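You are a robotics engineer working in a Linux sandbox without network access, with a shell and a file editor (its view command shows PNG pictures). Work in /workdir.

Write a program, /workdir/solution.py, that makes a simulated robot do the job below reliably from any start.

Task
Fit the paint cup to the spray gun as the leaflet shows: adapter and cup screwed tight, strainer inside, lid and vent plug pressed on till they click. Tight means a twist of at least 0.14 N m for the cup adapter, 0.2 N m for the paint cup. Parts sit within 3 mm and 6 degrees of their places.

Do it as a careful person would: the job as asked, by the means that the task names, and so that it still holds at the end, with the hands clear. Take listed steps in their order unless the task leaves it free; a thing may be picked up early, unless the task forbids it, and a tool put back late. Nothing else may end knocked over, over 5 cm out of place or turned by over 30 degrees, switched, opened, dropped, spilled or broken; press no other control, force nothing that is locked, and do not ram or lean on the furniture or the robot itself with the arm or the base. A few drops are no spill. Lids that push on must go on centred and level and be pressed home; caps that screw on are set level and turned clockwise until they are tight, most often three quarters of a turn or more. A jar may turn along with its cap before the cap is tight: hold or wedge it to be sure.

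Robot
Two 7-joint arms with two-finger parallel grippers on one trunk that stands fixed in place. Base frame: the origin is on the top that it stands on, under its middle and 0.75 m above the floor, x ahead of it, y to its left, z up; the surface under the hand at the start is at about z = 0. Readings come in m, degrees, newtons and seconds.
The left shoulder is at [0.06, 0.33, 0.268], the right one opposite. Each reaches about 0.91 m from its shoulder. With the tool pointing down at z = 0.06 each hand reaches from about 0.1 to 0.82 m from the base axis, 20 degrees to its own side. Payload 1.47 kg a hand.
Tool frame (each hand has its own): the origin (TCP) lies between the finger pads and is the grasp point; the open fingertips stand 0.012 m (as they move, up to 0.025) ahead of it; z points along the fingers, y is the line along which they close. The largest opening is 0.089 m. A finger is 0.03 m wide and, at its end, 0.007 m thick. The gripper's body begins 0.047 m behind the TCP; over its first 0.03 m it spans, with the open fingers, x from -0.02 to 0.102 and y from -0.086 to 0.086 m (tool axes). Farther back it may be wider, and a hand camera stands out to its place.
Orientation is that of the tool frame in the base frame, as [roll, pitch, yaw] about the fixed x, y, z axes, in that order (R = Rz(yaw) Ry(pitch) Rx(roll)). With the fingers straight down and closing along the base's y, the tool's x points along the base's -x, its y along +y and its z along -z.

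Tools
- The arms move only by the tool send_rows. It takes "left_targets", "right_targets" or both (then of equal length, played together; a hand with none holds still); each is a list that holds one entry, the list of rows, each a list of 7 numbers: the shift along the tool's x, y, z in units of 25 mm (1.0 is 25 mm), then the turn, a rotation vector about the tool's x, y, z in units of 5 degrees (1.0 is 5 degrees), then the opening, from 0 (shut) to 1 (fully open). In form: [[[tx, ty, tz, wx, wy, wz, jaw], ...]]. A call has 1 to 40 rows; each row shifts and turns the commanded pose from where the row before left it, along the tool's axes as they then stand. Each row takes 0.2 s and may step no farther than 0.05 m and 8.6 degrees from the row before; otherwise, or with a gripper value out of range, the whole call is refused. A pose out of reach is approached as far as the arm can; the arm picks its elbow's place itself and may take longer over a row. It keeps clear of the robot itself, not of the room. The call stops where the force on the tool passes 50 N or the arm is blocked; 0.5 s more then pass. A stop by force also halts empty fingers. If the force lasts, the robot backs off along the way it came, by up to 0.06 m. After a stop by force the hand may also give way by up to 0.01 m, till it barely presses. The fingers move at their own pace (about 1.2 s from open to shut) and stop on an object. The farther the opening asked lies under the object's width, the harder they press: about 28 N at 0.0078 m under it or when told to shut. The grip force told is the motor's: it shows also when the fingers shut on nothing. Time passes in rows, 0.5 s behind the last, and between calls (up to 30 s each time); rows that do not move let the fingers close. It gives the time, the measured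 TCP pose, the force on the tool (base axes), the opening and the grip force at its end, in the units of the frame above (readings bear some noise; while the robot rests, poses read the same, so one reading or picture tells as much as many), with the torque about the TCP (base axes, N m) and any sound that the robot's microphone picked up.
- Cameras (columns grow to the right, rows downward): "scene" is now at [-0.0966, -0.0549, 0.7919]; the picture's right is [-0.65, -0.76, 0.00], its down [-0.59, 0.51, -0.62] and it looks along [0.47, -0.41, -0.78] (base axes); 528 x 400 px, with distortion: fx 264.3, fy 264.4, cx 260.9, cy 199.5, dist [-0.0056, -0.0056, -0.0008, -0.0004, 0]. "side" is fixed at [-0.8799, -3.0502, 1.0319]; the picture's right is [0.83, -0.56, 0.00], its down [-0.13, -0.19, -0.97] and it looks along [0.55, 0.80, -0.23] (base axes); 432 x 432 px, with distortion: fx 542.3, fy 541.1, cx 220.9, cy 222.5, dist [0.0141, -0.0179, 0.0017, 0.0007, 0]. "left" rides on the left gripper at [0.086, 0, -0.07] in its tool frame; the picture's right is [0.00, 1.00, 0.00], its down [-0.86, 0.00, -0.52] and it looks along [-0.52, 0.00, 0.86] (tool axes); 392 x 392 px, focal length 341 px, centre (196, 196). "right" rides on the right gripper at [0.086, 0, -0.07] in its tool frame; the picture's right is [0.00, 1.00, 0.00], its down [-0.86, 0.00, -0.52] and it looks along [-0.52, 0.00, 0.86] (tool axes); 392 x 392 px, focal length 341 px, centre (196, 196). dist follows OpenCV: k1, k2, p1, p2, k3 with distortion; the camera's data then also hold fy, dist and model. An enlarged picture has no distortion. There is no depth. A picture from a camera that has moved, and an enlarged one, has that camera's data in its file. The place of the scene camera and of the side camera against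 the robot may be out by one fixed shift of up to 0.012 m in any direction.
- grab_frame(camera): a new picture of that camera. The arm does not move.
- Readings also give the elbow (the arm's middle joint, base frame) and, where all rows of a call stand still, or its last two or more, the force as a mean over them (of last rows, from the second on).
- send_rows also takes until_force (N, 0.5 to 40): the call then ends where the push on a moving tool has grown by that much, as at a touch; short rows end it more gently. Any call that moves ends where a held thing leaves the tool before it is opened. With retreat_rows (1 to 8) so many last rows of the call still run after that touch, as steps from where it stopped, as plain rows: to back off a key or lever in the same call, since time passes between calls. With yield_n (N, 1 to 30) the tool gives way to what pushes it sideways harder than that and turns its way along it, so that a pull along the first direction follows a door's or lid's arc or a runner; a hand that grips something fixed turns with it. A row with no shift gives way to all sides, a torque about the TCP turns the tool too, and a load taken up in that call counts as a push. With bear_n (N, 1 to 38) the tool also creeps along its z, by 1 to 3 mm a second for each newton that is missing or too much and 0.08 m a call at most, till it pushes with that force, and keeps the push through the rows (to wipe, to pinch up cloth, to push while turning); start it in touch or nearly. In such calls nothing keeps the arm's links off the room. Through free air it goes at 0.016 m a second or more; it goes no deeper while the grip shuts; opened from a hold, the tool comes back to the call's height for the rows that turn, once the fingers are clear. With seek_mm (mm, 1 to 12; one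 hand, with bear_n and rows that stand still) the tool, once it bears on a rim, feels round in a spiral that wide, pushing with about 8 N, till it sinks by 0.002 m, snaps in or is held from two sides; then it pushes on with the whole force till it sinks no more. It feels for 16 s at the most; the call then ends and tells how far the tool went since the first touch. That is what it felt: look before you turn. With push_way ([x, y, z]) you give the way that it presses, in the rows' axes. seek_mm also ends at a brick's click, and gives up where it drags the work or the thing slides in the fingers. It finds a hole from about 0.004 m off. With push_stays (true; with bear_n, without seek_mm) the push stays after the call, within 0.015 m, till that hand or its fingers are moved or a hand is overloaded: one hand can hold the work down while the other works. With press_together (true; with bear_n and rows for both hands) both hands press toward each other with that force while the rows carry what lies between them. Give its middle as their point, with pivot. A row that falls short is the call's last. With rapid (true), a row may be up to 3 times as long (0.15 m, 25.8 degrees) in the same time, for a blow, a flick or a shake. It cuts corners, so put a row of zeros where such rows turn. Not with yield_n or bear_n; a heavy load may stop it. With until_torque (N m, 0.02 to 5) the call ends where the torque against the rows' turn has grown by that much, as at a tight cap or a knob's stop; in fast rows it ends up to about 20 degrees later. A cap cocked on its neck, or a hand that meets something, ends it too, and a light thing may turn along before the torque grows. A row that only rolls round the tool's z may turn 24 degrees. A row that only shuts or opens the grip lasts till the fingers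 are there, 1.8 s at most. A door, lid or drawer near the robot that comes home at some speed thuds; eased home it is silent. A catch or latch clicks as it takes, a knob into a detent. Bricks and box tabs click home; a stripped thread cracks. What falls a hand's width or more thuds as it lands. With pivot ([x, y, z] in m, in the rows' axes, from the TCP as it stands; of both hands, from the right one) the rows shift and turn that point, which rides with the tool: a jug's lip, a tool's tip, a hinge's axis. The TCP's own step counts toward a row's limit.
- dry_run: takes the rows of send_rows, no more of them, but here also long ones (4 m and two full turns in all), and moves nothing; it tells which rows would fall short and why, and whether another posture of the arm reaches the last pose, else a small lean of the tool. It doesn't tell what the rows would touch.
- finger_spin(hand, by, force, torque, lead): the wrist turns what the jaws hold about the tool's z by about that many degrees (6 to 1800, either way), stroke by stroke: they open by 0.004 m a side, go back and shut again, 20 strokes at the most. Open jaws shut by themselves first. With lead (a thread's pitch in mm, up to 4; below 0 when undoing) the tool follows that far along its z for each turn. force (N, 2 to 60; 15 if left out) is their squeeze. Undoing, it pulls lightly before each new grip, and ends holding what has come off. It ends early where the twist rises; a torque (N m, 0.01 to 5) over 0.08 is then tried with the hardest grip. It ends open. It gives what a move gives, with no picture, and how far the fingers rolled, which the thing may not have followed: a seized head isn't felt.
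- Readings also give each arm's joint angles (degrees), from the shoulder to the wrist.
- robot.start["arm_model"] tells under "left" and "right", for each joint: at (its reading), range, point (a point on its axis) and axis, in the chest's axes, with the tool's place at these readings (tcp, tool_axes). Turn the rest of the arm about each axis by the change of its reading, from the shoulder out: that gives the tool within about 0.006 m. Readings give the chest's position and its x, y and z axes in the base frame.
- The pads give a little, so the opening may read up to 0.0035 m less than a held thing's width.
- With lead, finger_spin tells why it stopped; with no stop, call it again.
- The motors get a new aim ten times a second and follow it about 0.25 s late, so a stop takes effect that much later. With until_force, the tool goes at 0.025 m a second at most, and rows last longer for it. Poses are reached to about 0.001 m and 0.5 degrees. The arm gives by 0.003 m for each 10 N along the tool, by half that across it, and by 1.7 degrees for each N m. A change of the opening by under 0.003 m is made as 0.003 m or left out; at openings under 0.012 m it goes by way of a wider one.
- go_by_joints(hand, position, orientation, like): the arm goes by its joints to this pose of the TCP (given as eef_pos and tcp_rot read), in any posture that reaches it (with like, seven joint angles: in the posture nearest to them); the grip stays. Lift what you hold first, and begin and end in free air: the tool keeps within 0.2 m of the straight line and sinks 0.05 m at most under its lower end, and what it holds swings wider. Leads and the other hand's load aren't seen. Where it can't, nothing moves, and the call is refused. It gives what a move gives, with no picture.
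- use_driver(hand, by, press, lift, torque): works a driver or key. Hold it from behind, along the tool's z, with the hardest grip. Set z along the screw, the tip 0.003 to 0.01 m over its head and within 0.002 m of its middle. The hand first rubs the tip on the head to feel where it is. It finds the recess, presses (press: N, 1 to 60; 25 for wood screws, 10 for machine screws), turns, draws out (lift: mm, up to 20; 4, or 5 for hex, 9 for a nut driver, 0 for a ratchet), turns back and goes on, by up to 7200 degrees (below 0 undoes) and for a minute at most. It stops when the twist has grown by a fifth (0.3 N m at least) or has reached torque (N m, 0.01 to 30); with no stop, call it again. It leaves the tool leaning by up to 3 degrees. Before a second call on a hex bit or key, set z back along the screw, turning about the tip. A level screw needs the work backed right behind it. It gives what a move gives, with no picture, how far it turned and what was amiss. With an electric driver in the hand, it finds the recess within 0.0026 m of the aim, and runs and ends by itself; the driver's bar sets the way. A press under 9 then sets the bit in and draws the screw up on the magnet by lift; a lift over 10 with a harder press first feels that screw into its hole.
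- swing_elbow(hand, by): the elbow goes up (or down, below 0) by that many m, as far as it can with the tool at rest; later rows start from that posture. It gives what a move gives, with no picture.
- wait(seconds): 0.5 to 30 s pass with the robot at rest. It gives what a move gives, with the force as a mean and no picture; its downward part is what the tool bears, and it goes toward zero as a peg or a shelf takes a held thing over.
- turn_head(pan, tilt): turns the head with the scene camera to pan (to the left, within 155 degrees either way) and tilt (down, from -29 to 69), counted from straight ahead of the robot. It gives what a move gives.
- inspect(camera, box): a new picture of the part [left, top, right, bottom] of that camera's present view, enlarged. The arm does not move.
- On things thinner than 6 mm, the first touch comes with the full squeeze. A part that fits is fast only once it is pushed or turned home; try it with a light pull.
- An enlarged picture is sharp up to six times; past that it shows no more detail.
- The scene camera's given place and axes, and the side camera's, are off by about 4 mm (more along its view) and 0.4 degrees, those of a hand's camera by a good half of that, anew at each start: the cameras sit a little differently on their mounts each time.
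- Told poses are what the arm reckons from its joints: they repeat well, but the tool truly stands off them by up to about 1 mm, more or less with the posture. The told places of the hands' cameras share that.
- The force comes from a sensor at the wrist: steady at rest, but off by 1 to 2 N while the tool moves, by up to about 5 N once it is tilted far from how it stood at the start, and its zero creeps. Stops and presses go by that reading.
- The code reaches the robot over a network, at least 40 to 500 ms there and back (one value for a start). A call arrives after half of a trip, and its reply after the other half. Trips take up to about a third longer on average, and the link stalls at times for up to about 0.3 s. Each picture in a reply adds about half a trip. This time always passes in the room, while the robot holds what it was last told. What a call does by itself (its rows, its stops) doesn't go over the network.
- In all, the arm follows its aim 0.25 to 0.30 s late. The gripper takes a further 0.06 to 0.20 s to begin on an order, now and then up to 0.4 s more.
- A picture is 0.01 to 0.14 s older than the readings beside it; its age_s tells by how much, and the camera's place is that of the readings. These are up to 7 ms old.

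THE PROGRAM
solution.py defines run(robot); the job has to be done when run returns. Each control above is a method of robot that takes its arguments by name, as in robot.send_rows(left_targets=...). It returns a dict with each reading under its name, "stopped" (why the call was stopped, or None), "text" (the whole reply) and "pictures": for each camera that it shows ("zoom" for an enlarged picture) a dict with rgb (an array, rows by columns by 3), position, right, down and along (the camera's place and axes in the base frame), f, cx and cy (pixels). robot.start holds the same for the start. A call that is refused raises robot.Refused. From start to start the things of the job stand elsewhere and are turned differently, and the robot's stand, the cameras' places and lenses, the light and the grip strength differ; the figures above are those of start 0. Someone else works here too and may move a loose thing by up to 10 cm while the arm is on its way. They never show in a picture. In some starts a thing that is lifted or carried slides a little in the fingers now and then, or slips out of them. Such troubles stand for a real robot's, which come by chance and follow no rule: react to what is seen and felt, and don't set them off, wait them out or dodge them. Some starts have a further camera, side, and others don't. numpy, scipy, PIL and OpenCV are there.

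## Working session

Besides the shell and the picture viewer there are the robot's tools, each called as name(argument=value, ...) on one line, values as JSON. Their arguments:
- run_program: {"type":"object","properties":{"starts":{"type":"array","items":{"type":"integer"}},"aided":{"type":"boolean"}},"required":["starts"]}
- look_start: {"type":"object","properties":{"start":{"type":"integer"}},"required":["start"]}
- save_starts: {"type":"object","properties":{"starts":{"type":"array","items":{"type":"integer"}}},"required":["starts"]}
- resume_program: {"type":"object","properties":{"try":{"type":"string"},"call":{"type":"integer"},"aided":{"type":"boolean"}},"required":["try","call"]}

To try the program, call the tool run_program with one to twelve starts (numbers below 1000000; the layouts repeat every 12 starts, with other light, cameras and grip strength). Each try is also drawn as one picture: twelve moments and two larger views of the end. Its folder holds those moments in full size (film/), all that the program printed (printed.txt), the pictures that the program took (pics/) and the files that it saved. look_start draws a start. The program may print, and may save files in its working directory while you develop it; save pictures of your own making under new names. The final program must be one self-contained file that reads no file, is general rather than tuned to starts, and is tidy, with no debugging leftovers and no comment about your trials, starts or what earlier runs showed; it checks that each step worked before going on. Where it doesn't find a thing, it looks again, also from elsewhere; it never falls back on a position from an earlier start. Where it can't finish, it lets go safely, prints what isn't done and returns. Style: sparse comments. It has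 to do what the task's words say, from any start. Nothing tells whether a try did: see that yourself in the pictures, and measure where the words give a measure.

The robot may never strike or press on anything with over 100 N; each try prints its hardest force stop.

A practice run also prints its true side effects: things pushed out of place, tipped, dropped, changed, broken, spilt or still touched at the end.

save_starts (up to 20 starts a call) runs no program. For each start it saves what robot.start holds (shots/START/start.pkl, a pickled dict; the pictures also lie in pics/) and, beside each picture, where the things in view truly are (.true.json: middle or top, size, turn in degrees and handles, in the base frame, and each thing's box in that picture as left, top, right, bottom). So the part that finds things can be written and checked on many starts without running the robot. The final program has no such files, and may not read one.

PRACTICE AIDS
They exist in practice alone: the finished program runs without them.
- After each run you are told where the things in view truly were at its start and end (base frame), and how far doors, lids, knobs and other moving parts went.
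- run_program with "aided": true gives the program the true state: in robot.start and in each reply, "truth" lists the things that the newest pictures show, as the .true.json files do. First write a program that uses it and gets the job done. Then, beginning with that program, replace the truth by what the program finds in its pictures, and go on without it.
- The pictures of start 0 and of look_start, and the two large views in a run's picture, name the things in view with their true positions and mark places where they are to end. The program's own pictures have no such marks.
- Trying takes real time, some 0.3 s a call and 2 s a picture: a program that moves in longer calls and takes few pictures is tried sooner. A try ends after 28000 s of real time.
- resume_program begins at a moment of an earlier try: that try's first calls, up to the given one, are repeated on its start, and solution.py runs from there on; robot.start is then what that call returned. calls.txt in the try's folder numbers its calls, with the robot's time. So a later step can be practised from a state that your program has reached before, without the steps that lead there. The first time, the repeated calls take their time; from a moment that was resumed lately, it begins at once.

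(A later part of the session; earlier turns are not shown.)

```bash
cd /workdir && cat src/a_geometry.py src/b_models.py src/c_vision.py
```

```text
"""Fits the cup adapter, strainer, paint cup, lid and vent plug to the spray gun."""
import collections
import contextlib
import functools
import itertools

import cv2
import numpy as np
from scipy.sparse.csgraph import dijkstra
from scipy.spatial.transform import Rotation

MM = 0.001
X, Y, Z = np.eye(3)
DOWN = np.diag([-1.0, 1.0, -1.0])


class Trouble(Exception):
    """A step did not work out as planned."""


class Refusal(Trouble):
    """The robot would not make a move."""


class Slip(Trouble):
    """The held part has left the hand."""


# ---------------------------------------------------------------- geometry

def unit(v):
    v = np.asarray(v, float)
    return v / (np.linalg.norm(v, axis=-1, keepdims=True) + 1e-12)


def turn(axis, degrees):
    return Rotation.from_rotvec(np.radians(degrees) * unit(axis)).as_matrix()


def pose(position=(0, 0, 0), axes=np.eye(3)):
    T = np.eye(4)
    T[:3, :3], T[:3, 3] = axes, position
    return T


def apply(T, points):
    return np.asarray(points) @ T[:3, :3].T + T[:3, 3]


def apply_all(poses, points):
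    return points @ poses[..., :3, :3].swapaxes(-1, -2) + poses[..., None, :3, 3]


def mutual(a, b):
    squares = (a * a).sum(-1)[..., None] + (b * b).sum(-1)[..., None, :] - 2 * a @ b.swapaxes(-1, -2)
    return np.sqrt(np.maximum(squares, 0))


def inverse(T):
    return pose(-T[:3, :3].T @ T[:3, 3], T[:3, :3].T)


def shifted(T, by):
    return pose(T[:3, 3] + by, T[:3, :3])


def angle(a, b):
    return np.degrees(np.arccos(np.clip(unit(a) @ unit(b), -1, 1)))


def swing(a, b):
    """The least turn that takes direction a to direction b."""
    axis = np.cross(a, b)
    if np.linalg.norm(axis) < 1e-8:
        axis = np.cross(a, [0.6, 0.8, 0.01])
    return turn(axis, angle(a, b))


def apart(A, B):
    spin = Rotation.from_matrix(A[:3, :3].T @ B[:3, :3]).magnitude()
    return np.linalg.norm(A[:3, 3] - B[:3, 3]), np.degrees(spin)


def between(A, B, share):
    spin = Rotation.from_matrix(A[:3, :3].T @ B[:3, :3]).as_rotvec()
    return pose(A[:3, 3] + share * (B[:3, 3] - A[:3, 3]),
                A[:3, :3] @ Rotation.from_rotvec(share * spin).as_matrix())


def heading(degrees):
    return turn(Z, degrees) @ X


def ramp(value, low, high):
    return np.clip((value - low) / (high - low), 0, 1)


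# ---------------------------------------------------------------- shapes (mm)

ANY, RED, YELLOW, BLUE, GREY, DARK, BOARD, SLATE, PALE = range(9)


class Lines:
    """Straight edges: (from, to, a direction away from the solid, colour)."""

    def __init__(self, lines, middle=(0, 0, 0), spacing=1.0):
        self.middle = np.array(middle) * MM
        rows = []
        for start, end, out, key in lines:
            start, end = np.array(start, float), np.array(end, float)
            count = max(2, int(np.linalg.norm(end - start) / spacing))
            run = (end - start) / count
            rows += [((start + (k + 0.5) * run) * MM, run * MM, out, key) for k in range(count)]
        self.points, self.tangents, self.outs, self.keys = (np.array(v) for v in zip(*rows))

    def outline(self, eye):
        return facing(eye, self.points, self.tangents, self.outs, self.keys)


def loop(corners, z, key):
    """The edges round a level polygon whose corners run anticlockwise."""
    corners = np.array([(x, y, z) for x, y in corners], float)
    return [(a, b, unit(np.cross(b - a, Z)), key) for a, b in zip(corners, np.roll(corners, -1, 0))]


def rectangle(x, y):
    return [(x[0], y[0]), (x[1], y[0]), (x[1], y[1]), (x[0], y[1])]


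def facing(eye, points, tangents, outs, keys):
    """Outline points with normals square to the line of sight, and their lengths as seen."""
    normals = np.cross(tangents, unit(points - eye))
    lengths = np.linalg.norm(normals, axis=1)
    normals = unit(normals) * np.where((normals * outs).sum(1) < 0, -1, 1)[:, None]
    return points, normals, keys, lengths


def tip_of(opening):
    """How far the fingertips stand ahead of the TCP."""
    return np.sqrt(0.055 ** 2 - (opening / 2 - 0.009) ** 2) - 0.030


class Turned:
    """A solid of revolution: profile corners (z, radius, colour of the face that follows)."""

    def __init__(self, profile, spacing=0.8):
        self.z, self.r = (np.array([corner[k] for corner in profile]) * MM for k in (0, 1))
        self.colours = np.array([corner[2] for corner in profile])
        self.height, self.radius = self.z.max(), self.r.max()
        self.middle = Z * (self.z.min() + self.height) / 2
        self.spacing = spacing * MM
        rings = []
        for z, r in zip(self.z, self.r):
            if r > 0:
                count = int(2 * np.pi * r / self.spacing)
                a = np.arange(count) * 2 * np.pi / count
                out = np.stack([np.cos(a), np.sin(a), 0 * a], 1)
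                rings.append(np.hstack([r * out + z * Z, np.cross(Z, out) * self.spacing]))
        self.rings = np.vstack(rings)

    def cast(self, eye, rays):
        """Distance to and colour of the first face that each ray meets."""
        z0, z1, r0, r1 = self.z[:-1], self.z[1:], self.r[:-1], self.r[1:]
        flat = z0 == z1
        slope = (r1 - r0) / np.where(flat, 1, z1 - z0)
        dz, at_eye = rays[:, 2:], r0 + slope * (eye[2] - z0)
        a = 1 - dz ** 2 - (slope * dz) ** 2
        b = rays[:, :2] @ eye[:2, None] - at_eye * slope * dz
        with np.errstate(all="ignore"):
            root = np.sqrt(b * b - a * (eye[:2] @ eye[:2] - at_eye ** 2))
            t = np.where(flat, (z0 - eye[2]) / dz, np.stack([(-b - root) / a, (-b + root) / a]))
            r = np.hypot(eye[0] + t * rays[:, :1], eye[1] + t * rays[:, 1:2])
            within = np.where(flat, (r - r0) * (r - r1), (eye[2] + t * dz - z0) * (eye[2] + t * dz - z1)) <= 0
        t = np.where(within, t, np.inf).min(0)
        return t.min(1), np.where(np.isfinite(t.min(1)), self.colours[t.argmin(1)], -1)

    def outline(self, eye):
        pieces = [self.rings]
        away, bearing = np.hypot(eye[0], eye[1]), np.arctan2(eye[1], eye[0])
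        for z0, z1, r0, r1 in zip(self.z, self.z[1:], self.r, self.r[1:]):
            at_eye = r0 + (r1 - r0) * (eye[2] - z0) / max(z1 - z0, 1e-9)
            if z1 - z0 > MM and abs(at_eye) < away:
                count = int((z1 - z0) / self.spacing) + 1
                for a in bearing + np.arccos(at_eye / away) * np.array([-1, 1]):
                    out = np.array([np.cos(a), np.sin(a), 0])
                    start, run = r0 * out + z0 * Z, ((r1 - r0) * out + (z1 - z0) * Z) / count
                    points = start + (np.arange(count) + 0.5)[:, None] * run
                    pieces.append(np.hstack([points, np.tile(run, (count, 1))]))
        points, tangents = np.hsplit(np.vstack(pieces), 2)
        _, normals, _, lengths = facing(eye, points, tangents, points - self.middle, None)
        far = np.linalg.norm(points - eye, axis=1)
        (t_in, inner), (t_out, outer) = (self.cast(eye, unit(points + k * 0.15 * MM * normals - eye))
                                         for k in (-1, 1))
        seen = self.cast(eye, unit(points - eye))[0] > far - 0.3 * MM
        seen &= np.maximum(t_in, t_out) > far - 0.3 * MM
        vivid = [np.isin(side, (RED, YELLOW, BLUE)) & (inner != outer) for side in (inner, outer)]
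        keys = np.where(vivid[0], inner, np.where(vivid[1], outer, ANY))
        normals = normals * np.where(vivid[1] & ~vivid[0], -1, 1)[:, None]
        lengths = lengths * np.where(inner == outer, 0.5, 1)
        return points[seen], normals[seen], keys[seen], lengths[seen]


class Block:
    """A box, or with is_round a cylinder about z, grown by pad."""

    def __init__(self, T, half, is_round=False, pad=0.0):
        self.T, self.half, self.is_round, self.pad = T, np.array(half, float), is_round, pad
        self.inverse = inverse(T)

    def moved(self, T):
        return Block(T @ self.T, self.half, self.is_round, self.pad)

    def grown(self, by):
        return Block(self.T, self.half, self.is_round, self.pad + by)

    def distance(self, points):
        local = np.abs(apply(self.inverse, points))
        if self.is_round:
            local[..., 0], local[..., 1] = np.hypot(local[..., 0], local[..., 1]), 0
        x, y, z = (local[..., k] - self.half[k] for k in range(3))
        outside = np.sqrt(np.maximum(x, 0) ** 2 + np.maximum(y, 0) ** 2 + np.maximum(z, 0) ** 2)
        return outside + np.minimum(np.maximum(np.maximum(x, y), z), 0) - self.pad

    def entry(self, eye, rays, margin):
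        """How far each ray runs before it enters."""
        normals = np.array([heading(a) for a in range(0, 180, 30 if self.is_round or self.pad else 90)] + [Z])
        if self.pad:
            normals = np.vstack([normals, unit(normals[:6:2] + Z), unit(normals[:6:2] - Z)])
        half = self.half[[0] * 6 + [2]] if self.is_round else np.abs(normals) @ self.half
        half = half + self.pad + margin
        start, run = normals @ apply(self.inverse, eye), rays @ (self.T[:3, :3] @ normals.T) + 1e-12
        middle, reach = -start / run, half / np.abs(run)
        near, far = (middle - reach).max(-1), (middle + reach).min(-1)
        return np.where((near < far) & (near > 0), near, np.inf)


def box(x, y, z):
    spans = np.array([x, y, z]) * MM
    return Block(pose(spans.mean(1)), np.ptp(spans, axis=1) / 2)


def post(radius, z, x=0.0, y=0.0):
    return Block(pose(np.array([x, y, np.mean(z)]) * MM), np.array([radius, radius, np.ptp(z) / 2]) * MM, True)


def rod(start, end, radius):
    start, end = np.array(start), np.array(end)
    return Block(pose((start + end) / 2, swing(Z, end - start)), Z * np.linalg.norm(end - start) / 2, pad=radius)


def placed(blocks, T):
    return [block.moved(T) for block in blocks]


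def room(blocks, points, radii=0.0):
    """The least gap between the blocks and each set of balls, (..., n, 3) with radii (n); at most 5 cm."""
    least = np.full(points.shape[:-1], 0.05) + radii
    flat = points.reshape(-1, 3)
    if len(flat):
        low, high = flat.min(0), flat.max(0)
        middle, extent = (low + high) / 2, np.linalg.norm(high - low) / 2 + np.max(radii) + 0.05
        for block in blocks:
            if block.distance(middle) < extent:
                least = np.minimum(least, block.distance(points))
    return (least - radii).min(-1)


class Part:
    """A part, with z up as mounted from its lowest point.

    The heights of that point over the inlet are: where it meets the part below, where it is safely
    in, where it rests loose, and its seat.
    """

    def __init__(self, name, colour, profile, bulk, grip, heights, twist=0.0, click=False):
        self.name, self.colour, self.twist, self.click = name, colour, twist, click
        self.profile, self.paint = profile, colour if colour in (RED, YELLOW, BLUE) else GREY
        self.shape = Turned(profile, 0.8 if max(r for _, r, _ in profile) < 20 else 1.6)
        self.blocks = [post(r, (z0, z1)) for z0, z1, r in bulk]
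        self.grip, self.width = np.array(grip[:2]) * MM, 2 * grip[2] * MM
        self.entry, self.inside, self.rest, self.seat = np.array(heights) * MM
        around = np.array([heading(a) for a in range(0, 360, 20)])
        self.skin = np.vstack([(around * r + Z * z) * MM for z0, z1, r in bulk
                               for z in np.linspace(z0, z1, 2 + int((z1 - z0) / 15))])


ADAPTER = Part("cup adapter", BLUE,
               [(0, 0, GREY), (0, 5.7, GREY), (7.7, 5.7, BLUE), (7.7, 12.15, BLUE), (23.5, 12.15, BLUE),
                (23.5, 8.1, GREY), (32.6, 8.1, GREY), (32.6, 5.95, GREY), (31.6, 5, GREY), (23.5, 5, BLUE),
                (23.5, 0, BLUE)],
               bulk=[(0, 8, 5.7), (8, 24, 12.4), (24, 33, 8.1)], grip=(8, 24, 12.4),
               heights=(0, -1.5, -3, -7.6), twist=0.14)
STRAINER = Part("paint strainer", YELLOW,
                [(1, 0, GREY), (1, 4.45, GREY), (19.1, 4.45, YELLOW), (19.1, 6.75, YELLOW), (20.4, 6.75, YELLOW),
                 (20.4, 5.45, YELLOW), (32.5, 5.45, YELLOW), (32.5, 0, YELLOW)],
                bulk=[(0, 19, 4.5), (19, 20.5, 6.8), (20.5, 33, 5.5)], grip=(21, 33, 5.5),
                heights=(25, 14, 6, 6))
CUP = Part("paint cup", PALE,
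           [(0, 0, GREY), (0, 11, GREY), (12, 11, GREY), (27.8, 28.1, GREY), (83.9, 28.1, GREY), (83.9, 26, GREY),
            (28, 26, GREY), (14, 8, GREY), (14, 0, GREY)],
           bulk=[(0, 14, 12), (14, 21, 20), (21, 84, 28)], grip=(30, 84, 28),
           heights=(39, 25, 21, 16), twist=0.2)
LID = Part("cup lid", SLATE,
           [(0, 0, DARK), (0, 30.1, DARK), (11.4, 30.1, DARK), (11.4, 7.55, DARK), (15, 7.55, DARK), (15, 4.3, DARK),
            (13.9, 3.2, DARK), (9, 3.2, DARK), (9, 0, DARK)],
           bulk=[(0, 11.5, 30.3), (11.5, 15, 7.6)], grip=(0, 11.5, 30.3),
           heights=(100, 95, 92, 91), click=True)
PLUG = Part("vent plug", RED,
            [(0, 0, RED), (0, 3, RED), (7.2, 3, RED), (7.2, 7.37, RED), (17.7, 7.37, RED), (19, 6.3, RED),
             (19, 0, RED)],
            bulk=[(0, 7, 3), (7, 19, 7.5)], grip=(7, 19, 7.5),
            heights=(106, 103.5, 100, 99), click=True)
PARTS = [ADAPTER, STRAINER, CUP, LID, PLUG]

# The gun's frame has its origin in the inlet's mouth and the nozzle towards -x.
INLET_HEIGHT = 168 * MM
INLET = Turned([(-12.5, 9.5, GREY), (0, 9.5, GREY), (0, 7.15, GREY), (-1, 6.15, GREY), (-12.8, 6.15, GREY),
                (-12.8, 0, GREY)], 0.6)
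GUN_BLOCKS = [box((-48, 88), (-50, 50), (-168, -156)), box((38, 81), (-12, 12), (-156, -40)),
              box((8, 40), (-6, 6), (-99, -40)), box((-29, 67), (-12.5, 12.5), (-41, -13)),
              box((20, 88), (-12, 12), (-41, -3)), box((31, 60), (-3, 3), (-3, 12)), post(9.5, (-13, 0)),
              box((-48, -28), (-17, 17), (-44, -10)), box((-58, -48), (-5, 5), (-40, -14))]

GUN_LINES = Lines(loop(rectangle((-47.5, 87.5), (-50, 50)), -156, GREY), (20, 0, -156), 3)

BOARD_TOP = 8 * MM
HOLDERS = [(-128.5, 45.8, 11, 6, 10), (-128.4, -39.1, 9.5, 4.7, 21), (-50.5, -65.1, 8.3, 3.3, 9),
           (123.2, 56.8, 16.5, 11.5, 10)]
BOARD_BLOCKS = [box((-155, 155), (-90, 90), (-30, 0))] + [post(r, (-1, h), x, y) for x, y, r, _, h in HOLDERS]

BOARD_LINES = Lines(loop(rectangle((-155, 155), (-90, 90)), 0, BOARD) + [
    line for x, y, _, bore, height in HOLDERS
    for line in loop([(x, y) + bore * heading(a)[:2] for a in range(0, 360, 30)], height, DARK)], spacing=3)

TABLE = box((-3000, 3000), (-3000, 3000), (-500, 0))
MAST = [post(54, (0, 55)), post(40, (50, 90)), box((-110, 73), (-27, 27), (83, 108)),
        rod([-0.01, 0, 0.11], [-0.15, 0, 0.72], 0.022), box((-190, -60), (-90, 90), (700, 830))]


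CAMERA = pose([0.086, 0, -0.07], turn(Y, -31.15) @ turn(Z, 90))
WIDEST = 0.0887
# Sections of the gripper's body: distance behind the TCP, half thickness, half width, squareness.
HOUSING = np.array([(47, 20, 50, 6), (62, 23, 53, 5), (85, 27, 53, 3.5), (120, 33, 49, 2.5), (150, 38, 44, 2.2),
                    (170, 39, 39, 2)])


def hand_blocks(opening):
    """The hand in tool axes: the fingers, and what lies behind them."""
    half, tip = opening / 2 / MM, tip_of(opening) / MM
    knuckle = 54 + 34 * (opening / 0.089) ** 0.8
    fingers = []
    for side in (-1, 1):
        fingers += [box((-16, 16), (side * half, side * (half + 7)), (tip - 39, tip)),
                    box((-9, 9), (side * (half + 7), side * (half + 13.5)), (tip - 39, tip - 8)),
                    box((-15, 15), (side * (half + 1), side * (half + 17)), (-50, tip - 38))]
    return fingers, [box((-9, 9), (-knuckle, knuckle), (-85, tip - 54)),
                     box((-28, 28), (-53, 53), (-95, -47)), box((-37, 37), (-52, 52), (-160, -95)),
                     box((-59, -30), (-19, 19), (-121, -79)), box((30, 80), (-6, 6), (-127, -85)),
                     box((72, 113), (-17, 17), (-100, -64))]


def finger_lines(opening):
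    """The fingers' edges that the hand's own camera sees, in tool axes."""
    half, tip = opening / 2 / MM + 0.05, tip_of(opening) / MM
    lines = []
    for s in (-1, 1):
        back = s * (half + 6.77)
        lines += [((-11, s * half, tip - 1.44), (11, s * half, tip - 1.44), -s * Y, DARK),
                  ((-13.97, s * half, tip - 33), (-13.97, s * half, tip - 5), -s * Y, DARK),
                  ((16.53, back, tip - 12), (16.53, back, tip - 4), s * Y, DARK),
                  ((15.53, s * (half + 2.6), tip - 1.51), (15.53, s * (half + 5.3), tip - 1.51), Z, DARK)]
    return Lines(lines, CAMERA[:3, 3] / MM, 0.7)


def surface(blocks, spacing):
    """Points all over the faces of boxes."""
    points = []
    for block in blocks:
        grid = np.array(list(itertools.product(*(np.linspace(-h, h, 2 + int(2 * h / spacing)) for h in block.half))))
        points.append(apply(block.T, grid[(np.abs(grid) > block.half - 1e-9).any(1)]))
    return np.vstack(points)


def housing(opening, spacing):
    """Points all over the gripper's body and knuckles."""
    back = np.linspace(47, 170, 2 + int(123 * MM / spacing))[:, None]
    a, b, n = (np.interp(back, HOUSING[:, 0], HOUSING[:, k]) for k in (1, 2, 3))
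    around = np.linspace(0, 2 * np.pi, 4 * int(0.1 / spacing), endpoint=False)
    x, y = np.cos(around), np.sin(around)
    size = (np.abs(x) ** n + np.abs(y) ** n) ** (-1 / n)
    rings = np.dstack([a * size * x, b * size * y, -back + 0 * x])
    half, tip, share = opening / 2 / MM, tip_of(opening) / MM, opening / WIDEST
    bends = [(half + 13, tip - 40), (half + 32, tip - 55), (53 + 35 * share ** 0.8, -36 - 30 * share ** 1.25),
             (53, -52 - 36 * share ** 0.6)]
    knuckles = [(x, side * y, z) for start, end in zip(bends, bends[1:]) for x in (-8, 8) for side in (-1, 1)
                for y, z in np.linspace(start, end, 2 + int(0.04 / spacing))]
    return np.vstack([*rings, rings[0] * [0.4, 0.4, 1], knuckles]) * MM


def hand_balls(opening, fine, load=np.zeros((0, 3))):
    """The hand and its load as points in tool axes, with the gap that each should keep."""
    fingers, body = hand_blocks(opening)
    fingers, spacing = surface(fingers, 0.0055 if fine else 0.022), 0.011 if fine else 0.025
    body = np.vstack([housing(opening, spacing), surface(body[3:], spacing)])
    gaps = np.array([0.7, 3.5, 2] if fine else [6, 11, 8]) * MM
    return np.vstack([fingers, body, load]), np.repeat(gaps, [len(fingers), len(body), len(load)])


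# ---------------------------------------------------------------- pictures

def camera_of(picture):
    axes = np.array([picture["right"], picture["down"], picture["along"]]).T
    return pose(picture["position"], Rotation.from_matrix(axes).as_matrix())


class View:
    """A picture with its camera, as log brightness and colour maps."""

    def __init__(self, picture, T, white=(0, 0)):
        self.T, self.eye = T, T[:3, 3]
        self.f = picture["f"]
        self.centre = np.array([picture["cx"], picture["cy"]]) - 0.5
        self.rgb = picture["rgb"]
        self.size = np.array(self.rgb.shape[1::-1])
        self.front = np.full(self.rgb.shape[:2], 9, np.float32)
        self.balance(white)

    def balance(self, white):
        log = np.log(cv2.GaussianBlur(self.rgb.astype(np.float32), (0, 0), 0.8) + 6)
        self.light = log.mean(2)
        self.a = a = log[..., 0] - log[..., 1] - np.float32(white[0])
        self.b = b = log[..., 1] - log[..., 2] - np.float32(white[1])
        grey = 1 - ramp(a + b, 0.1, 0.4)
        yellow = ramp(b - a, 0.22, 0.75)
        above = self.light - np.median(self.light)
        self.maps = {
            RED: ramp(a - b, 0.2, 0.9), YELLOW: yellow, BLUE: ramp(-a - b, 0.15, 1.0),
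            GREY: grey, DARK: -0.8 * self.light, BOARD: ramp(b - a, -0.02, 0.1) * (1 - grey) * (1 - yellow),
            SLATE: grey * ramp(-above, 0.1, 0.35), PALE: grey * ramp(above, 0.15, 0.45),
            ANY: np.dstack([self.light, 1.3 * a, 1.3 * b])}

    def project(self, points):
        local = (np.asarray(points) - self.eye) @ self.T[:3, :3]
        depth = np.maximum(local[..., 2], 1e-3)
        return self.centre + self.f * local[..., :2] / depth[..., None], depth

    def ray(self, uv):
        return unit((uv - self.centre) / self.f @ self.T[:3, :2].T + self.T[:3, 2])

    def on_level(self, uv, z):
        ray = self.ray(uv)
        return self.eye + ray * (z - self.eye[2]) / np.minimum(ray[..., 2:], -1e-3)

    def hide(self, blocks, margin=0.0):
        """Notes how far each line of sight runs before it meets one of the blocks."""
        rays = self.ray(np.dstack(np.meshgrid(*(np.arange(1.5, n, 4) for n in self.size))))
        front = np.min([block.entry(self.eye, rays, margin) for block in blocks], 0).clip(0, 9).astype(np.float32)
        front = cv2.resize(cv2.erode(front, np.ones((3, 3))), tuple(self.size), interpolation=cv2.INTER_NEAREST)
        self.front = np.minimum(self.front, front)
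        return self

    def shows(self, points):
        uv, depth = self.project(points)
        return (depth > 0.02) & (self.sample(self.front, uv) * ((uv > 1) & (uv < self.size - 2)).all(-1) > np.linalg.norm(points - self.eye, axis=-1) - 2 * MM)

    def sample(self, image, uv, border=cv2.BORDER_CONSTANT):
        grid = np.float32(uv).reshape(-1, uv.shape[-2], 2)
        values = cv2.remap(np.float32(image), grid, None, cv2.INTER_LINEAR, borderMode=border)
        return values.reshape(uv.shape[:-1] + image.shape[2:])

    def edges(self, uv, normal, keys, reach):
        """Edge strength, 0 to 1, along each outward normal from -reach to reach pixels."""
        steps = np.arange(-reach - 1, reach + 2)
        side = normal[:, ::-1] * [1, -1]
        line = uv[:, None] + steps[:, None] * normal[:, None]
        strength = np.zeros((len(uv), 2 * reach + 1))
        for key in set(keys):
            rows = keys == key
            values = sum(self.sample(self.maps[key], line[rows] + k * side[rows, None], cv2.BORDER_REPLICATE)
                         for k in (-1.5, 0, 1.5)) / 3
            drop = values[:, :-2] - values[:, 2:]
            strength[rows] = np.linalg.norm(drop, axis=2) if key == ANY else np.maximum(drop, 0)
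        return strength ** 2 / (strength ** 2 + 0.12 ** 2), strength


class Fit:
    """Pulls the outline of a model onto the edges of one or more views."""

    def __init__(self, model, views, T, spread, axes=np.eye(3), slack=0.7 * MM):
        self.models = model if isinstance(model, list) else [model] * len(views)
        self.views, self.T, self.axes = views, T, axes
        self.moved = np.zeros(6 + 2 * len(views))
        loose = [slack * (len(views) > 1) + 1e-6] * (2 * len(views))
        self.prior = np.concatenate([spread[:3], np.radians(spread[3:]), loose]) ** -2.0

    def outline(self, index):
        view = self.views[index]
        points, normals, keys, lengths = self.models[index].outline(apply(inverse(self.T), view.eye))
        points, normals = apply(self.T, points), normals @ self.T[:3, :3].T
        uv, depth = view.project(points)
        scale = view.f / depth
        uv = uv + self.moved[6 + 2 * index:8 + 2 * index] * scale[:, None]
        seen = view.shows(points) if len(uv) else np.zeros(0, bool)
        flat = normals @ view.T[:3, :2]
        stretch = scale / np.linalg.norm(flat, axis=1)
        return [v[seen] for v in (points, normals, keys, lengths, uv, unit(flat), scale, stretch)]

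    def nudge(self, change):
        self.moved[:len(change)] += change
        middle = apply(self.T, self.models[0].middle)
        spin = Rotation.from_rotvec(self.axes @ change[3:6]).as_matrix()
        self.T = pose(middle + self.axes @ change[:3] + spin @ (self.T[:3, 3] - middle), spin @ self.T[:3, :3])
        return self

    def step(self, blur):
        middle = apply(self.T, self.models[0].middle)
        rows, offsets, weights, widths = [], [], [], []
        for index, view in enumerate(self.views):
            points, normals, keys, _, uv, flat, scale, stretch = self.outline(index)
            if len(points) < 5:
                continue
            width = max(blur * scale.mean(), 1.3)
            reach = int(min(2.5 * width + 1, 60))
            strength, raw = view.edges(uv, flat, keys, reach)
            steps = np.arange(-reach, reach + 1)
            peak = (raw[:, 1:-1] >= raw[:, :-2]) & (raw[:, 1:-1] >= raw[:, 2:])
            liking = peak * (strength * np.exp(-0.5 * (steps / width) ** 2))[:, 1:-1]
            each, best = np.arange(len(uv)), liking.argmax(1) + 1
            left, top, right = (raw[each, best + k] for k in (-1, 0, 1))
            offsets.append(steps[best] + np.clip(0.5 * (right - left) / (2 * top - left - right + 1e-6), -1, 1))
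            weights.append(strength[each, best] * peak[each, best - 1])
            widths.append(np.full(len(uv), max(0.4 * width, 0.6)))
            row = np.zeros((len(uv), len(self.moved)))
            row[:, :3] = normals @ self.axes * stretch[:, None]
            row[:, 3:6] = np.cross(points - middle, normals) @ self.axes * stretch[:, None]
            row[:, 6 + 2 * index:8 + 2 * index] = flat * scale[:, None]
            rows.append(row)
        if not rows:
            return
        J, offsets, weights, widths = (np.concatenate(v) for v in (rows, offsets, weights, widths))
        change = np.zeros(len(self.moved))
        for _ in range(4):
            w = weights / (widths ** 2 + (offsets - J @ change) ** 2) / 8
            change = np.linalg.solve((J.T * w) @ J + np.diag(self.prior),
                                     (J.T * w) @ offsets - self.prior * self.moved)
        self.nudge(change)

    def refine(self, start, end=0.2 * MM, steps=9):
        for blur in np.geomspace(start, end, steps):
            self.step(blur)
        return self

    def judge(self, blur=0.2 * MM):
        """Sets share, the part of the outline that lies on edges, and score, its length less the rest."""
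        found = total = 0.0
        self.shares = []
        for index, view in enumerate(self.views):
            _, _, keys, lengths, uv, flat, scale, _ = self.outline(index)
            if len(uv) < 5:
                continue
            reach = int(max(blur * scale.mean(), 1))
            strength = view.edges(uv, flat, keys, reach)[0]
            strength = strength * np.exp(-0.5 * (np.arange(-reach, reach + 1) / (0.8 * reach + 0.5)) ** 2)
            hit = strength.max(1) @ lengths
            self.shares.append(hit / lengths.sum())
            found, total = found + hit, total + lengths.sum()
        self.share, self.score, self.length = found / (total + 1e-9), found - 0.35 * total, total
        return self


def best_fit(shape, views, T, spread, axes=np.eye(3)):
    """The best of several fits that begin round about T. The spread is in mm and degrees along the axes."""
    spread = np.array(spread) * [MM, MM, MM, 1, 1, 1]
    fits = [Fit(shape, views, T, spread, axes).refine(2.5 * MM).judge()]
    for shift in np.vstack([views[0].T[:3, :2].T, -views[0].T[:3, :2].T]) @ axes:
        change = np.append(shift * np.minimum(spread[:3], 2.5 * MM), np.zeros(3))
        fits.append(Fit(shape, views, T, spread, axes).nudge(change).refine(1.2 * MM, steps=7).judge())
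    return max(fits, key=lambda fit: fit.share - 0.006 * fit.prior @ fit.moved ** 2)


def slid_fit(shape, view, T, axes):
    """The best fit of a shape that may have slid and turned between two pads, which face along the y of axes."""
    across = view.T[:3, 1] @ axes * [1, 0, 1]
    fits = [Fit(shape, [view], T, [8 * MM, 0.3 * MM, 8 * MM, 0.3, 12, 0.3], axes)
            .nudge(np.array([*across * slide * MM, 0, np.radians(tilt), 0])).refine(2 * MM, steps=7).judge()
            for slide in range(-20, 21, 4) for tilt in (-15, 0, 15)]
    return max(fits, key=lambda fit: fit.score)
```

```bash
cd /workdir && cat src/d_arm.py src/e_motion.py
```

```text
# ---------------------------------------------------------------- arm kinematics

class Chain:
    """An arm's joints and links, for many postures (radians) at once."""

    RADII = np.array([55, 50, 46, 46, 48, 48, 52, 50, 44, 44, 46, 48, 46, 40, 44, 42, 44, 42, 39]) * MM
    LEVERS = np.array([0.5, 0.55, 0.4, 0.45, 0.22, 0.28, 0.11])
    BEHIND, STIFF = (0.25, 0.185), 0.03
    # The robot keeps its own parts this far apart.
    BERTH = 0.016

    def __init__(self, start, side):
        model = start["arm_model"][side]
        chest = pose(start["chest position"], np.array(start["chest axes"]).T)
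        self.rest, self.limits = np.radians(model["at"]), np.radians(model["range"])
        self.points = apply(chest, model["point"])
        self.axes = unit(np.array(model["axis"]) @ chest[:3, :3].T)
        self.tool = chest @ pose(model["tcp"], Rotation.from_matrix(np.array(model["tool_axes"]).T).as_matrix())
        self.cross = np.array([np.cross(np.eye(3), axis) for axis in self.axes])
        self.shoulder = self.points[0]
        foot = self.shoulder * [1, 1, 0]
        self.stand = [rod(foot, foot + 0.2 * Z, 0.047), post(65, (0, 14), *foot[:2] / MM),
                      rod(foot + 0.02 * Z, foot + [-0.09, 0, 0.02], 0.025)]
        self.berth = [self.stand[0].grown(0.021), post(82, (0, 95), *foot[:2] / MM), self.stand[2].grown(self.BERTH)]

    def forward(self, q):
        """Tool poses, and the joints' points and axes."""
        q = np.atleast_2d(q) - self.rest
        R, t = np.tile(np.eye(3), (len(q), 1, 1)), np.zeros((len(q), 3))
        points, axes = [], []
        for i, K in enumerate(self.cross):
            points.append(R @ self.points[i] + t)
            axes.append(R @ self.axes[i])
            R = R @ (np.eye(3) + np.sin(q[:, i, None, None]) * K + (1 - np.cos(q[:, i, None, None])) * (K @ K))
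            t = points[-1] - R @ self.points[i]
        T = np.tile(np.eye(4), (len(q), 1, 1))
        T[:, :3, :3], T[:, :3, 3] = R, t
        return T @ self.tool, np.stack(points, 1), np.stack(axes, 1)

    def solve(self, q, goal, rounds):
        """The postures nearest to q that reach goal, and which of them do."""
        q = np.atleast_2d(q).copy()
        for _ in range(rounds):
            T, points, axes = self.forward(q)
            spin = Rotation.from_matrix(goal[..., :3, :3] @ T[:, :3, :3].transpose(0, 2, 1)).as_rotvec()
            miss = np.hstack([goal[..., :3, 3] - T[:, :3, 3], 0.25 * spin])
            J = np.concatenate([np.cross(axes, T[:, None, :3, 3] - points), 0.25 * axes], 2)
            step = (J @ np.linalg.solve(J.transpose(0, 2, 1) @ J + 2e-4 * np.eye(6), miss[..., None]))[..., 0]
            step *= np.minimum(1, 0.5 / (np.abs(step).max(1, keepdims=True) + 1e-9))
            q = np.clip(q + step, self.limits[:, 0] + 0.07, self.limits[:, 1] - 0.07)
        return q, np.linalg.norm(miss, axis=1) < MM

    def agility(self, q):
        """How far each posture is from a singular one."""
        T, points, axes = self.forward(q)
        J = np.concatenate([np.cross(axes, T[:, None, :3, 3] - points), 0.25 * axes], 2)
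        return np.linalg.svd(J, compute_uv=False)[:, -1]

    def links(self, q):
        """Tool poses, and ball centres along the upper arm (0-6), the forearm (7-12) and the wrist (13-18)."""
        T, P, A = self.forward(q)
        upper, (a, b, c) = unit(P[:, 2] - P[:, 1]), (np.sign(self.axes[0, 2]) * A[:, k] for k in (1, 3, 5))
        fore = A[:, 4] * np.sign(((P[:, 4] - P[:, 3]) * A[:, 4]).sum(1, keepdims=True))
        shoulder, elbow, wrist, bend = P[:, 1], P[:, 3], P[:, 4], P[:, 4] - 0.25 * fore
        balls = [shoulder + out * a + up * upper
                 for out, up in ((-0.02, 0), (0.085, 0), (0.085, 0.065), (0.045, 0.125), (0, 0.18), (0, 0.24))]
        balls += [elbow + 0.015 * b, elbow - 0.085 * b, (elbow + bend) / 2 - 0.1 * b, bend - 0.065 * b]
        balls += [wrist + out * c - back * fore for out, back in ((0, 0.245), (0, 0.185), (0, 0.13), (-0.068, 0.065),
                                                                  (-0.062, 0), (-0.005, 0), (0.045, 0))]
        balls += [T[:, :3, 3] - back * T[:, :3, 2] for back in self.BEHIND]
        return T, np.stack(balls, 1)

    def gap(self, q, blocks, balls, with_hand=True):
        """The least room at each posture: against the arm itself, and the blocks against its links or hand too."""
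        T, links = self.links(q)
        hand, radii = apply_all(T, balls[0]), balls[1]
        gaps = [room(blocks, links[:, 1:], self.RADII[1:] + 4 * MM), room(self.berth, links[:, 8:], self.RADII[8:]),
                (mutual(hand, links[:, :13]) - radii[:, None] - self.RADII[:13]).min((1, 2)) - self.BERTH / 2,
                (mutual(links[:, 12:], links[:, :5]) - self.RADII[12:, None] - self.RADII[:5]).min((1, 2)) - self.BERTH]
        return np.min(gaps + ([room(blocks + self.berth, hand, radii)] if with_hand else []), 0)

    def climb(self, q, blocks, balls, random):
        """Postures, a short step apart, that take the hand up out of a narrow place."""
        way, floor = [q], min(self.gap(q, blocks, balls)[0], 4 * MM)
        while len(way) < 30:
            steps = way[-1] + 0.022 * unit(random.normal(0, 1, (120, 7))) / self.LEVERS
            steps = np.clip(steps, self.limits[:, 0] + 0.07, self.limits[:, 1] - 0.07)
            gap, height = self.gap(steps, blocks, balls), self.forward(steps)[0][:, 2, 3]
            merit = np.minimum(height, 0.38) + 2 * np.minimum(gap, 0.04) + np.minimum(self.agility(steps), 0.05)
            best = np.argmax(merit - (gap < floor))
            if gap[best] < floor:
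                break
            way.append(steps[best])
            if gap[best] > 0.03 and height[best] > 0.3:
                break
        return way

    def route(self, start, goal, blocks, balls, random):
        """A short way through free postures: a road map whose edges are checked as they are needed."""
        def free(q):
            far = np.abs(q[:, None] - anchors) @ self.LEVERS
            return self.gap(q, blocks, balls) >= np.minimum((tight + 0.08 * far).min(1), 0.02)

        def passable(a, b):
            q = a + np.linspace(0, 1, 3 + int(np.abs(b - a) @ self.LEVERS / 0.025))[1:-1, None] * (b - a)
            return all(free(q[k::5]).all() for k in (2, 0, 4, 1, 3) if k < len(q))

        out, back = [start], [goal]
        for count, width in ((0, 0), (100, 0.3), (120, 0.35), (250, 0.6), (400, 1.0)):
            if count > 100:
                out, back = (self.climb(q, blocks, balls, random) for q in (start, goal))
            anchors = np.array([start, goal] + out[1:] + back[1:])
            tight = np.minimum(self.gap(anchors, blocks, balls), 0.02) - 3 * MM
            nodes = out[-1] + np.clip(random.uniform(-0.3, 1.3, (count + 1, 1)), 0, 1) * (back[-1] - out[-1])
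            nodes += random.normal(0, width, (count + 1, 7)) * random.uniform(0.2, 1, (count + 1, 1))
            nodes = np.clip(nodes, self.limits[:, 0] + 0.1, self.limits[:, 1] - 0.1)
            nodes = np.vstack([anchors, nodes[free(nodes) & (self.agility(nodes) > self.STIFF)]])
            lengths = np.linalg.norm((nodes[:, None] - nodes) * self.LEVERS, axis=2) ** 1.3 + 0.03
            lengths[0, 1] = lengths[1, 0] = 0 if count else 0.01
            unchecked, doubt = lengths > 0, np.zeros(len(nodes))
            for _ in range(2 * count + 1):
                weights = lengths * (1 + unchecked * (doubt[:, None] + doubt))
                before = dijkstra(weights, indices=1, return_predecessors=True)[1]
                way = [0]
                while before[way[-1]] >= 0:
                    way.append(before[way[-1]])
                if way[-1] != 1:
                    break
                for a, b in zip(way, way[1:]):
                    if unchecked[a, b] and not passable(nodes[a], nodes[b]):
                        lengths[a, b] = lengths[b, a] = 0
                        doubt[[a, b]] += 0.04
                        break
                    unchecked[a, b] = unchecked[b, a] = False
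                else:
                    return list(nodes[way])
        raise Trouble("no free way for the arm")


# ---------------------------------------------------------------- one arm of the robot

class Arm:
    """Moves one arm, and looks through its hand's camera."""

    def __init__(self, robot, side):
        self.robot, self.side, self.chain = robot, side, Chain(robot.start, side)
        self.mount, self.white, self.calibrated = CAMERA, np.zeros(2), False
        self.take(robot.start)
        self.gape, self.settled = self.opening, True
        self.part = self.hold = None
        self.clicks = 0

    def take(self, reply):
        def reading(name):
            return np.array(reply[f"{self.side}_{name}"])

        self.T = pose(reading("eef_pos"), Rotation.from_euler("xyz", reading("tcp_rot"), degrees=True).as_matrix())
        self.q, self.opening = np.radians(reading("joint angles")), float(reading("opening"))
        self.force, self.torque = reading("ft_force"), reading("torque")

    def ask(self, name, **arguments):
        try:
            return getattr(self.robot, name)(**arguments)
        except self.robot.Refused as refusal:
            raise Refusal(f"{name} was refused: {refusal}") from None

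    def call(self, name, **arguments):
        reply = self.ask(name, **arguments)
        self.take(reply)
        self.settled = name == "wait"
        self.clicks += any(sound in str(reply.get("heard")) for sound in ("snap", "click"))
        if self.part and (self.opening < 2 * MM or "left the tool" in (reply["stopped"] or "")):
            self.take(self.ask("wait", seconds=1.5))
            if self.opening < 2 * MM:
                part, self.part = self.part, None
                raise Slip(f"the {part.name} slipped out of the hand")
        return reply

    def settle(self):
        if not self.settled:
            self.call("wait", seconds=0.6)

    def send(self, rows, **options):
        jaw = float(np.clip(self.gape / WIDEST, 0, 1))
        rows = [[float(v) for v in row] + [jaw] for row in rows]
        return self.call("send_rows", **{f"{self.side}_targets": [rows]}, **options)

    def move(self, goal, step=0.02, **options):
        """Goes straight to a pose; a short way is taken in rows of about step."""
        far, spin = apart(self.T, goal)
        count = int(np.clip(np.ceil(max(far / step, spin / 6)), 1, 40))
        poses = [between(self.T, goal, k / count) for k in range(count + 1)]
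        steps = [inverse(a) @ b for a, b in zip(poses, poses[1:])]
        return self.send([[*S[:3, 3] / 0.025, *Rotation.from_matrix(S[:3, :3]).as_rotvec(degrees=True) / 5]
                          for S in steps], **options)

    def reach(self, goal, within=1.5 * MM, short=0.0, **options):
        """Goes straight to a pose, and makes sure that it got there; a touch may stop it this much short."""
        for _ in range(3):
            stopped = self.move(goal, **options)["stopped"]
            far, spin = apart(self.T, goal)
            if stopped or far < within and spin < np.degrees(within / 0.05):
                break
        if far > max(within, short if stopped else 2.5 * MM) or spin > max(2, np.degrees(within / 0.05)):
            raise Trouble(f"the {self.side} hand stopped {far / MM:.0f} mm short ({stopped})")

    def jaws(self, gape):
        self.gape = gape
        return self.send([np.zeros(6)])

    def hop(self, q):
        """Goes by the joints to a posture near by, and tells whether the robot would."""
        T = self.chain.forward(q)[0][0]
        try:
            reply = self.call("go_by_joints", hand=self.side, position=T[:3, 3].tolist(),
                              orientation=Rotation.from_matrix(T[:3, :3]).as_euler("xyz", degrees=True).tolist(),
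                              like=np.degrees(q).tolist())
        except Refusal:
            return False
        if reply["stopped"] or np.abs(np.diff(self.chain.links([self.q, q])[1], axis=0)).max() > 0.08:
            raise Trouble(f"the {self.side} arm left its way ({reply['stopped']})")
        return True

    def follow(self, way):
        """Goes through postures, in hops short enough to keep to the planned way."""
        for start, goal in zip(way, way[1:]):
            length = np.abs(goal - start) @ Chain.LEVERS
            left = length
            while left > 0.002:
                for stride in left / np.ceil(left / 0.45) * np.array([1, 0.7, 1.3, 0.4, 0.2]):
                    q = goal + (start - goal) * max(left - stride, 0) / length
                    if (stride >= left or self.chain.agility(q)[0] > Chain.STIFF or stride < 0.1) and self.hop(q):
                        break
                else:
                    raise Trouble(f"the {self.side} arm finds no way")
                left -= stride

    def blocks(self, q=None):
        """The arm's links, and then its hand."""
        (T,), (balls,) = self.chain.links(self.q if q is None else q)
        return ([Block(pose(c), (0, 0, 0), pad=r) for c, r in zip(balls, Chain.RADII)]
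                + placed(sum(hand_blocks(self.opening), []), T))

    def berth(self, q=None):
        return [block.grown(Chain.BERTH - 3 * MM) for block in self.blocks(q)] + self.chain.berth

    def balls(self):
        load = apply(self.hold, self.part.skin) if self.part else np.zeros((0, 3))
        return hand_balls(self.opening, False, load)

    def picture(self, box=None):
        self.settle()
        if box is None:
            picture = self.ask("grab_frame", camera=self.side)["pictures"][self.side]
        else:
            picture = self.ask("inspect", camera=self.side, box=[int(v) for v in box])["pictures"]["zoom"]
        # The picture tells the tool's axes more finely than the readings do.
        self.T = pose(self.T[:3, 3], camera_of(picture)[:3, :3] @ CAMERA[:3, :3].T)
        return picture

    def look(self, point=None, size=0.0):
        """A view of everything, or of a field of this size round a point."""
        box = None
        if point is not None:
            local = apply(inverse(self.T @ self.mount), point)
            scale = 341 / max(local[2], 0.01)
            half = int(np.clip(size * scale / 2, 33, 196))
            middle = np.clip(196 + local[:2] * scale, half, 392 - half).astype(int)
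            box = [*middle - half, *middle + half]
        view = View(self.picture(box), self.T @ self.mount, self.white)
        fingers, body = hand_blocks(self.opening)
        return view.hide(placed(fingers + body[:2], self.T) + self.blocks()[:13] + self.chain.stand)

    def is_askew(self):
        return abs(self.hold[1, 2]) > 0.1

    def load(self):
        return placed(self.part.blocks, self.T @ self.hold) if self.part else []

    def calibrate(self):
        """Finds where the camera truly sits on the hand, from how it sees the fingers."""
        models, views = [], []
        for gape, boxes in ((0.022, [(108, 216, 284, 392)]), (0.053, [(70, 140, 322, 392)]),
                            (WIDEST, [(0, 200, 192, 392), (200, 200, 392, 392)])):
            self.jaws(gape)
            for box in boxes:
                views.append(View(self.picture(box), CAMERA))
                models.append(finger_lines(self.opening))
        fit = Fit(models, views, np.eye(4), [2 * MM] * 3 + [0.15] * 3, slack=0).refine(4 * MM, steps=12).judge()
        if fit.share < 0.5:
            raise Trouble("the fingers are not seen clearly")
        self.mount, self.calibrated = inverse(fit.T) @ CAMERA, True
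```

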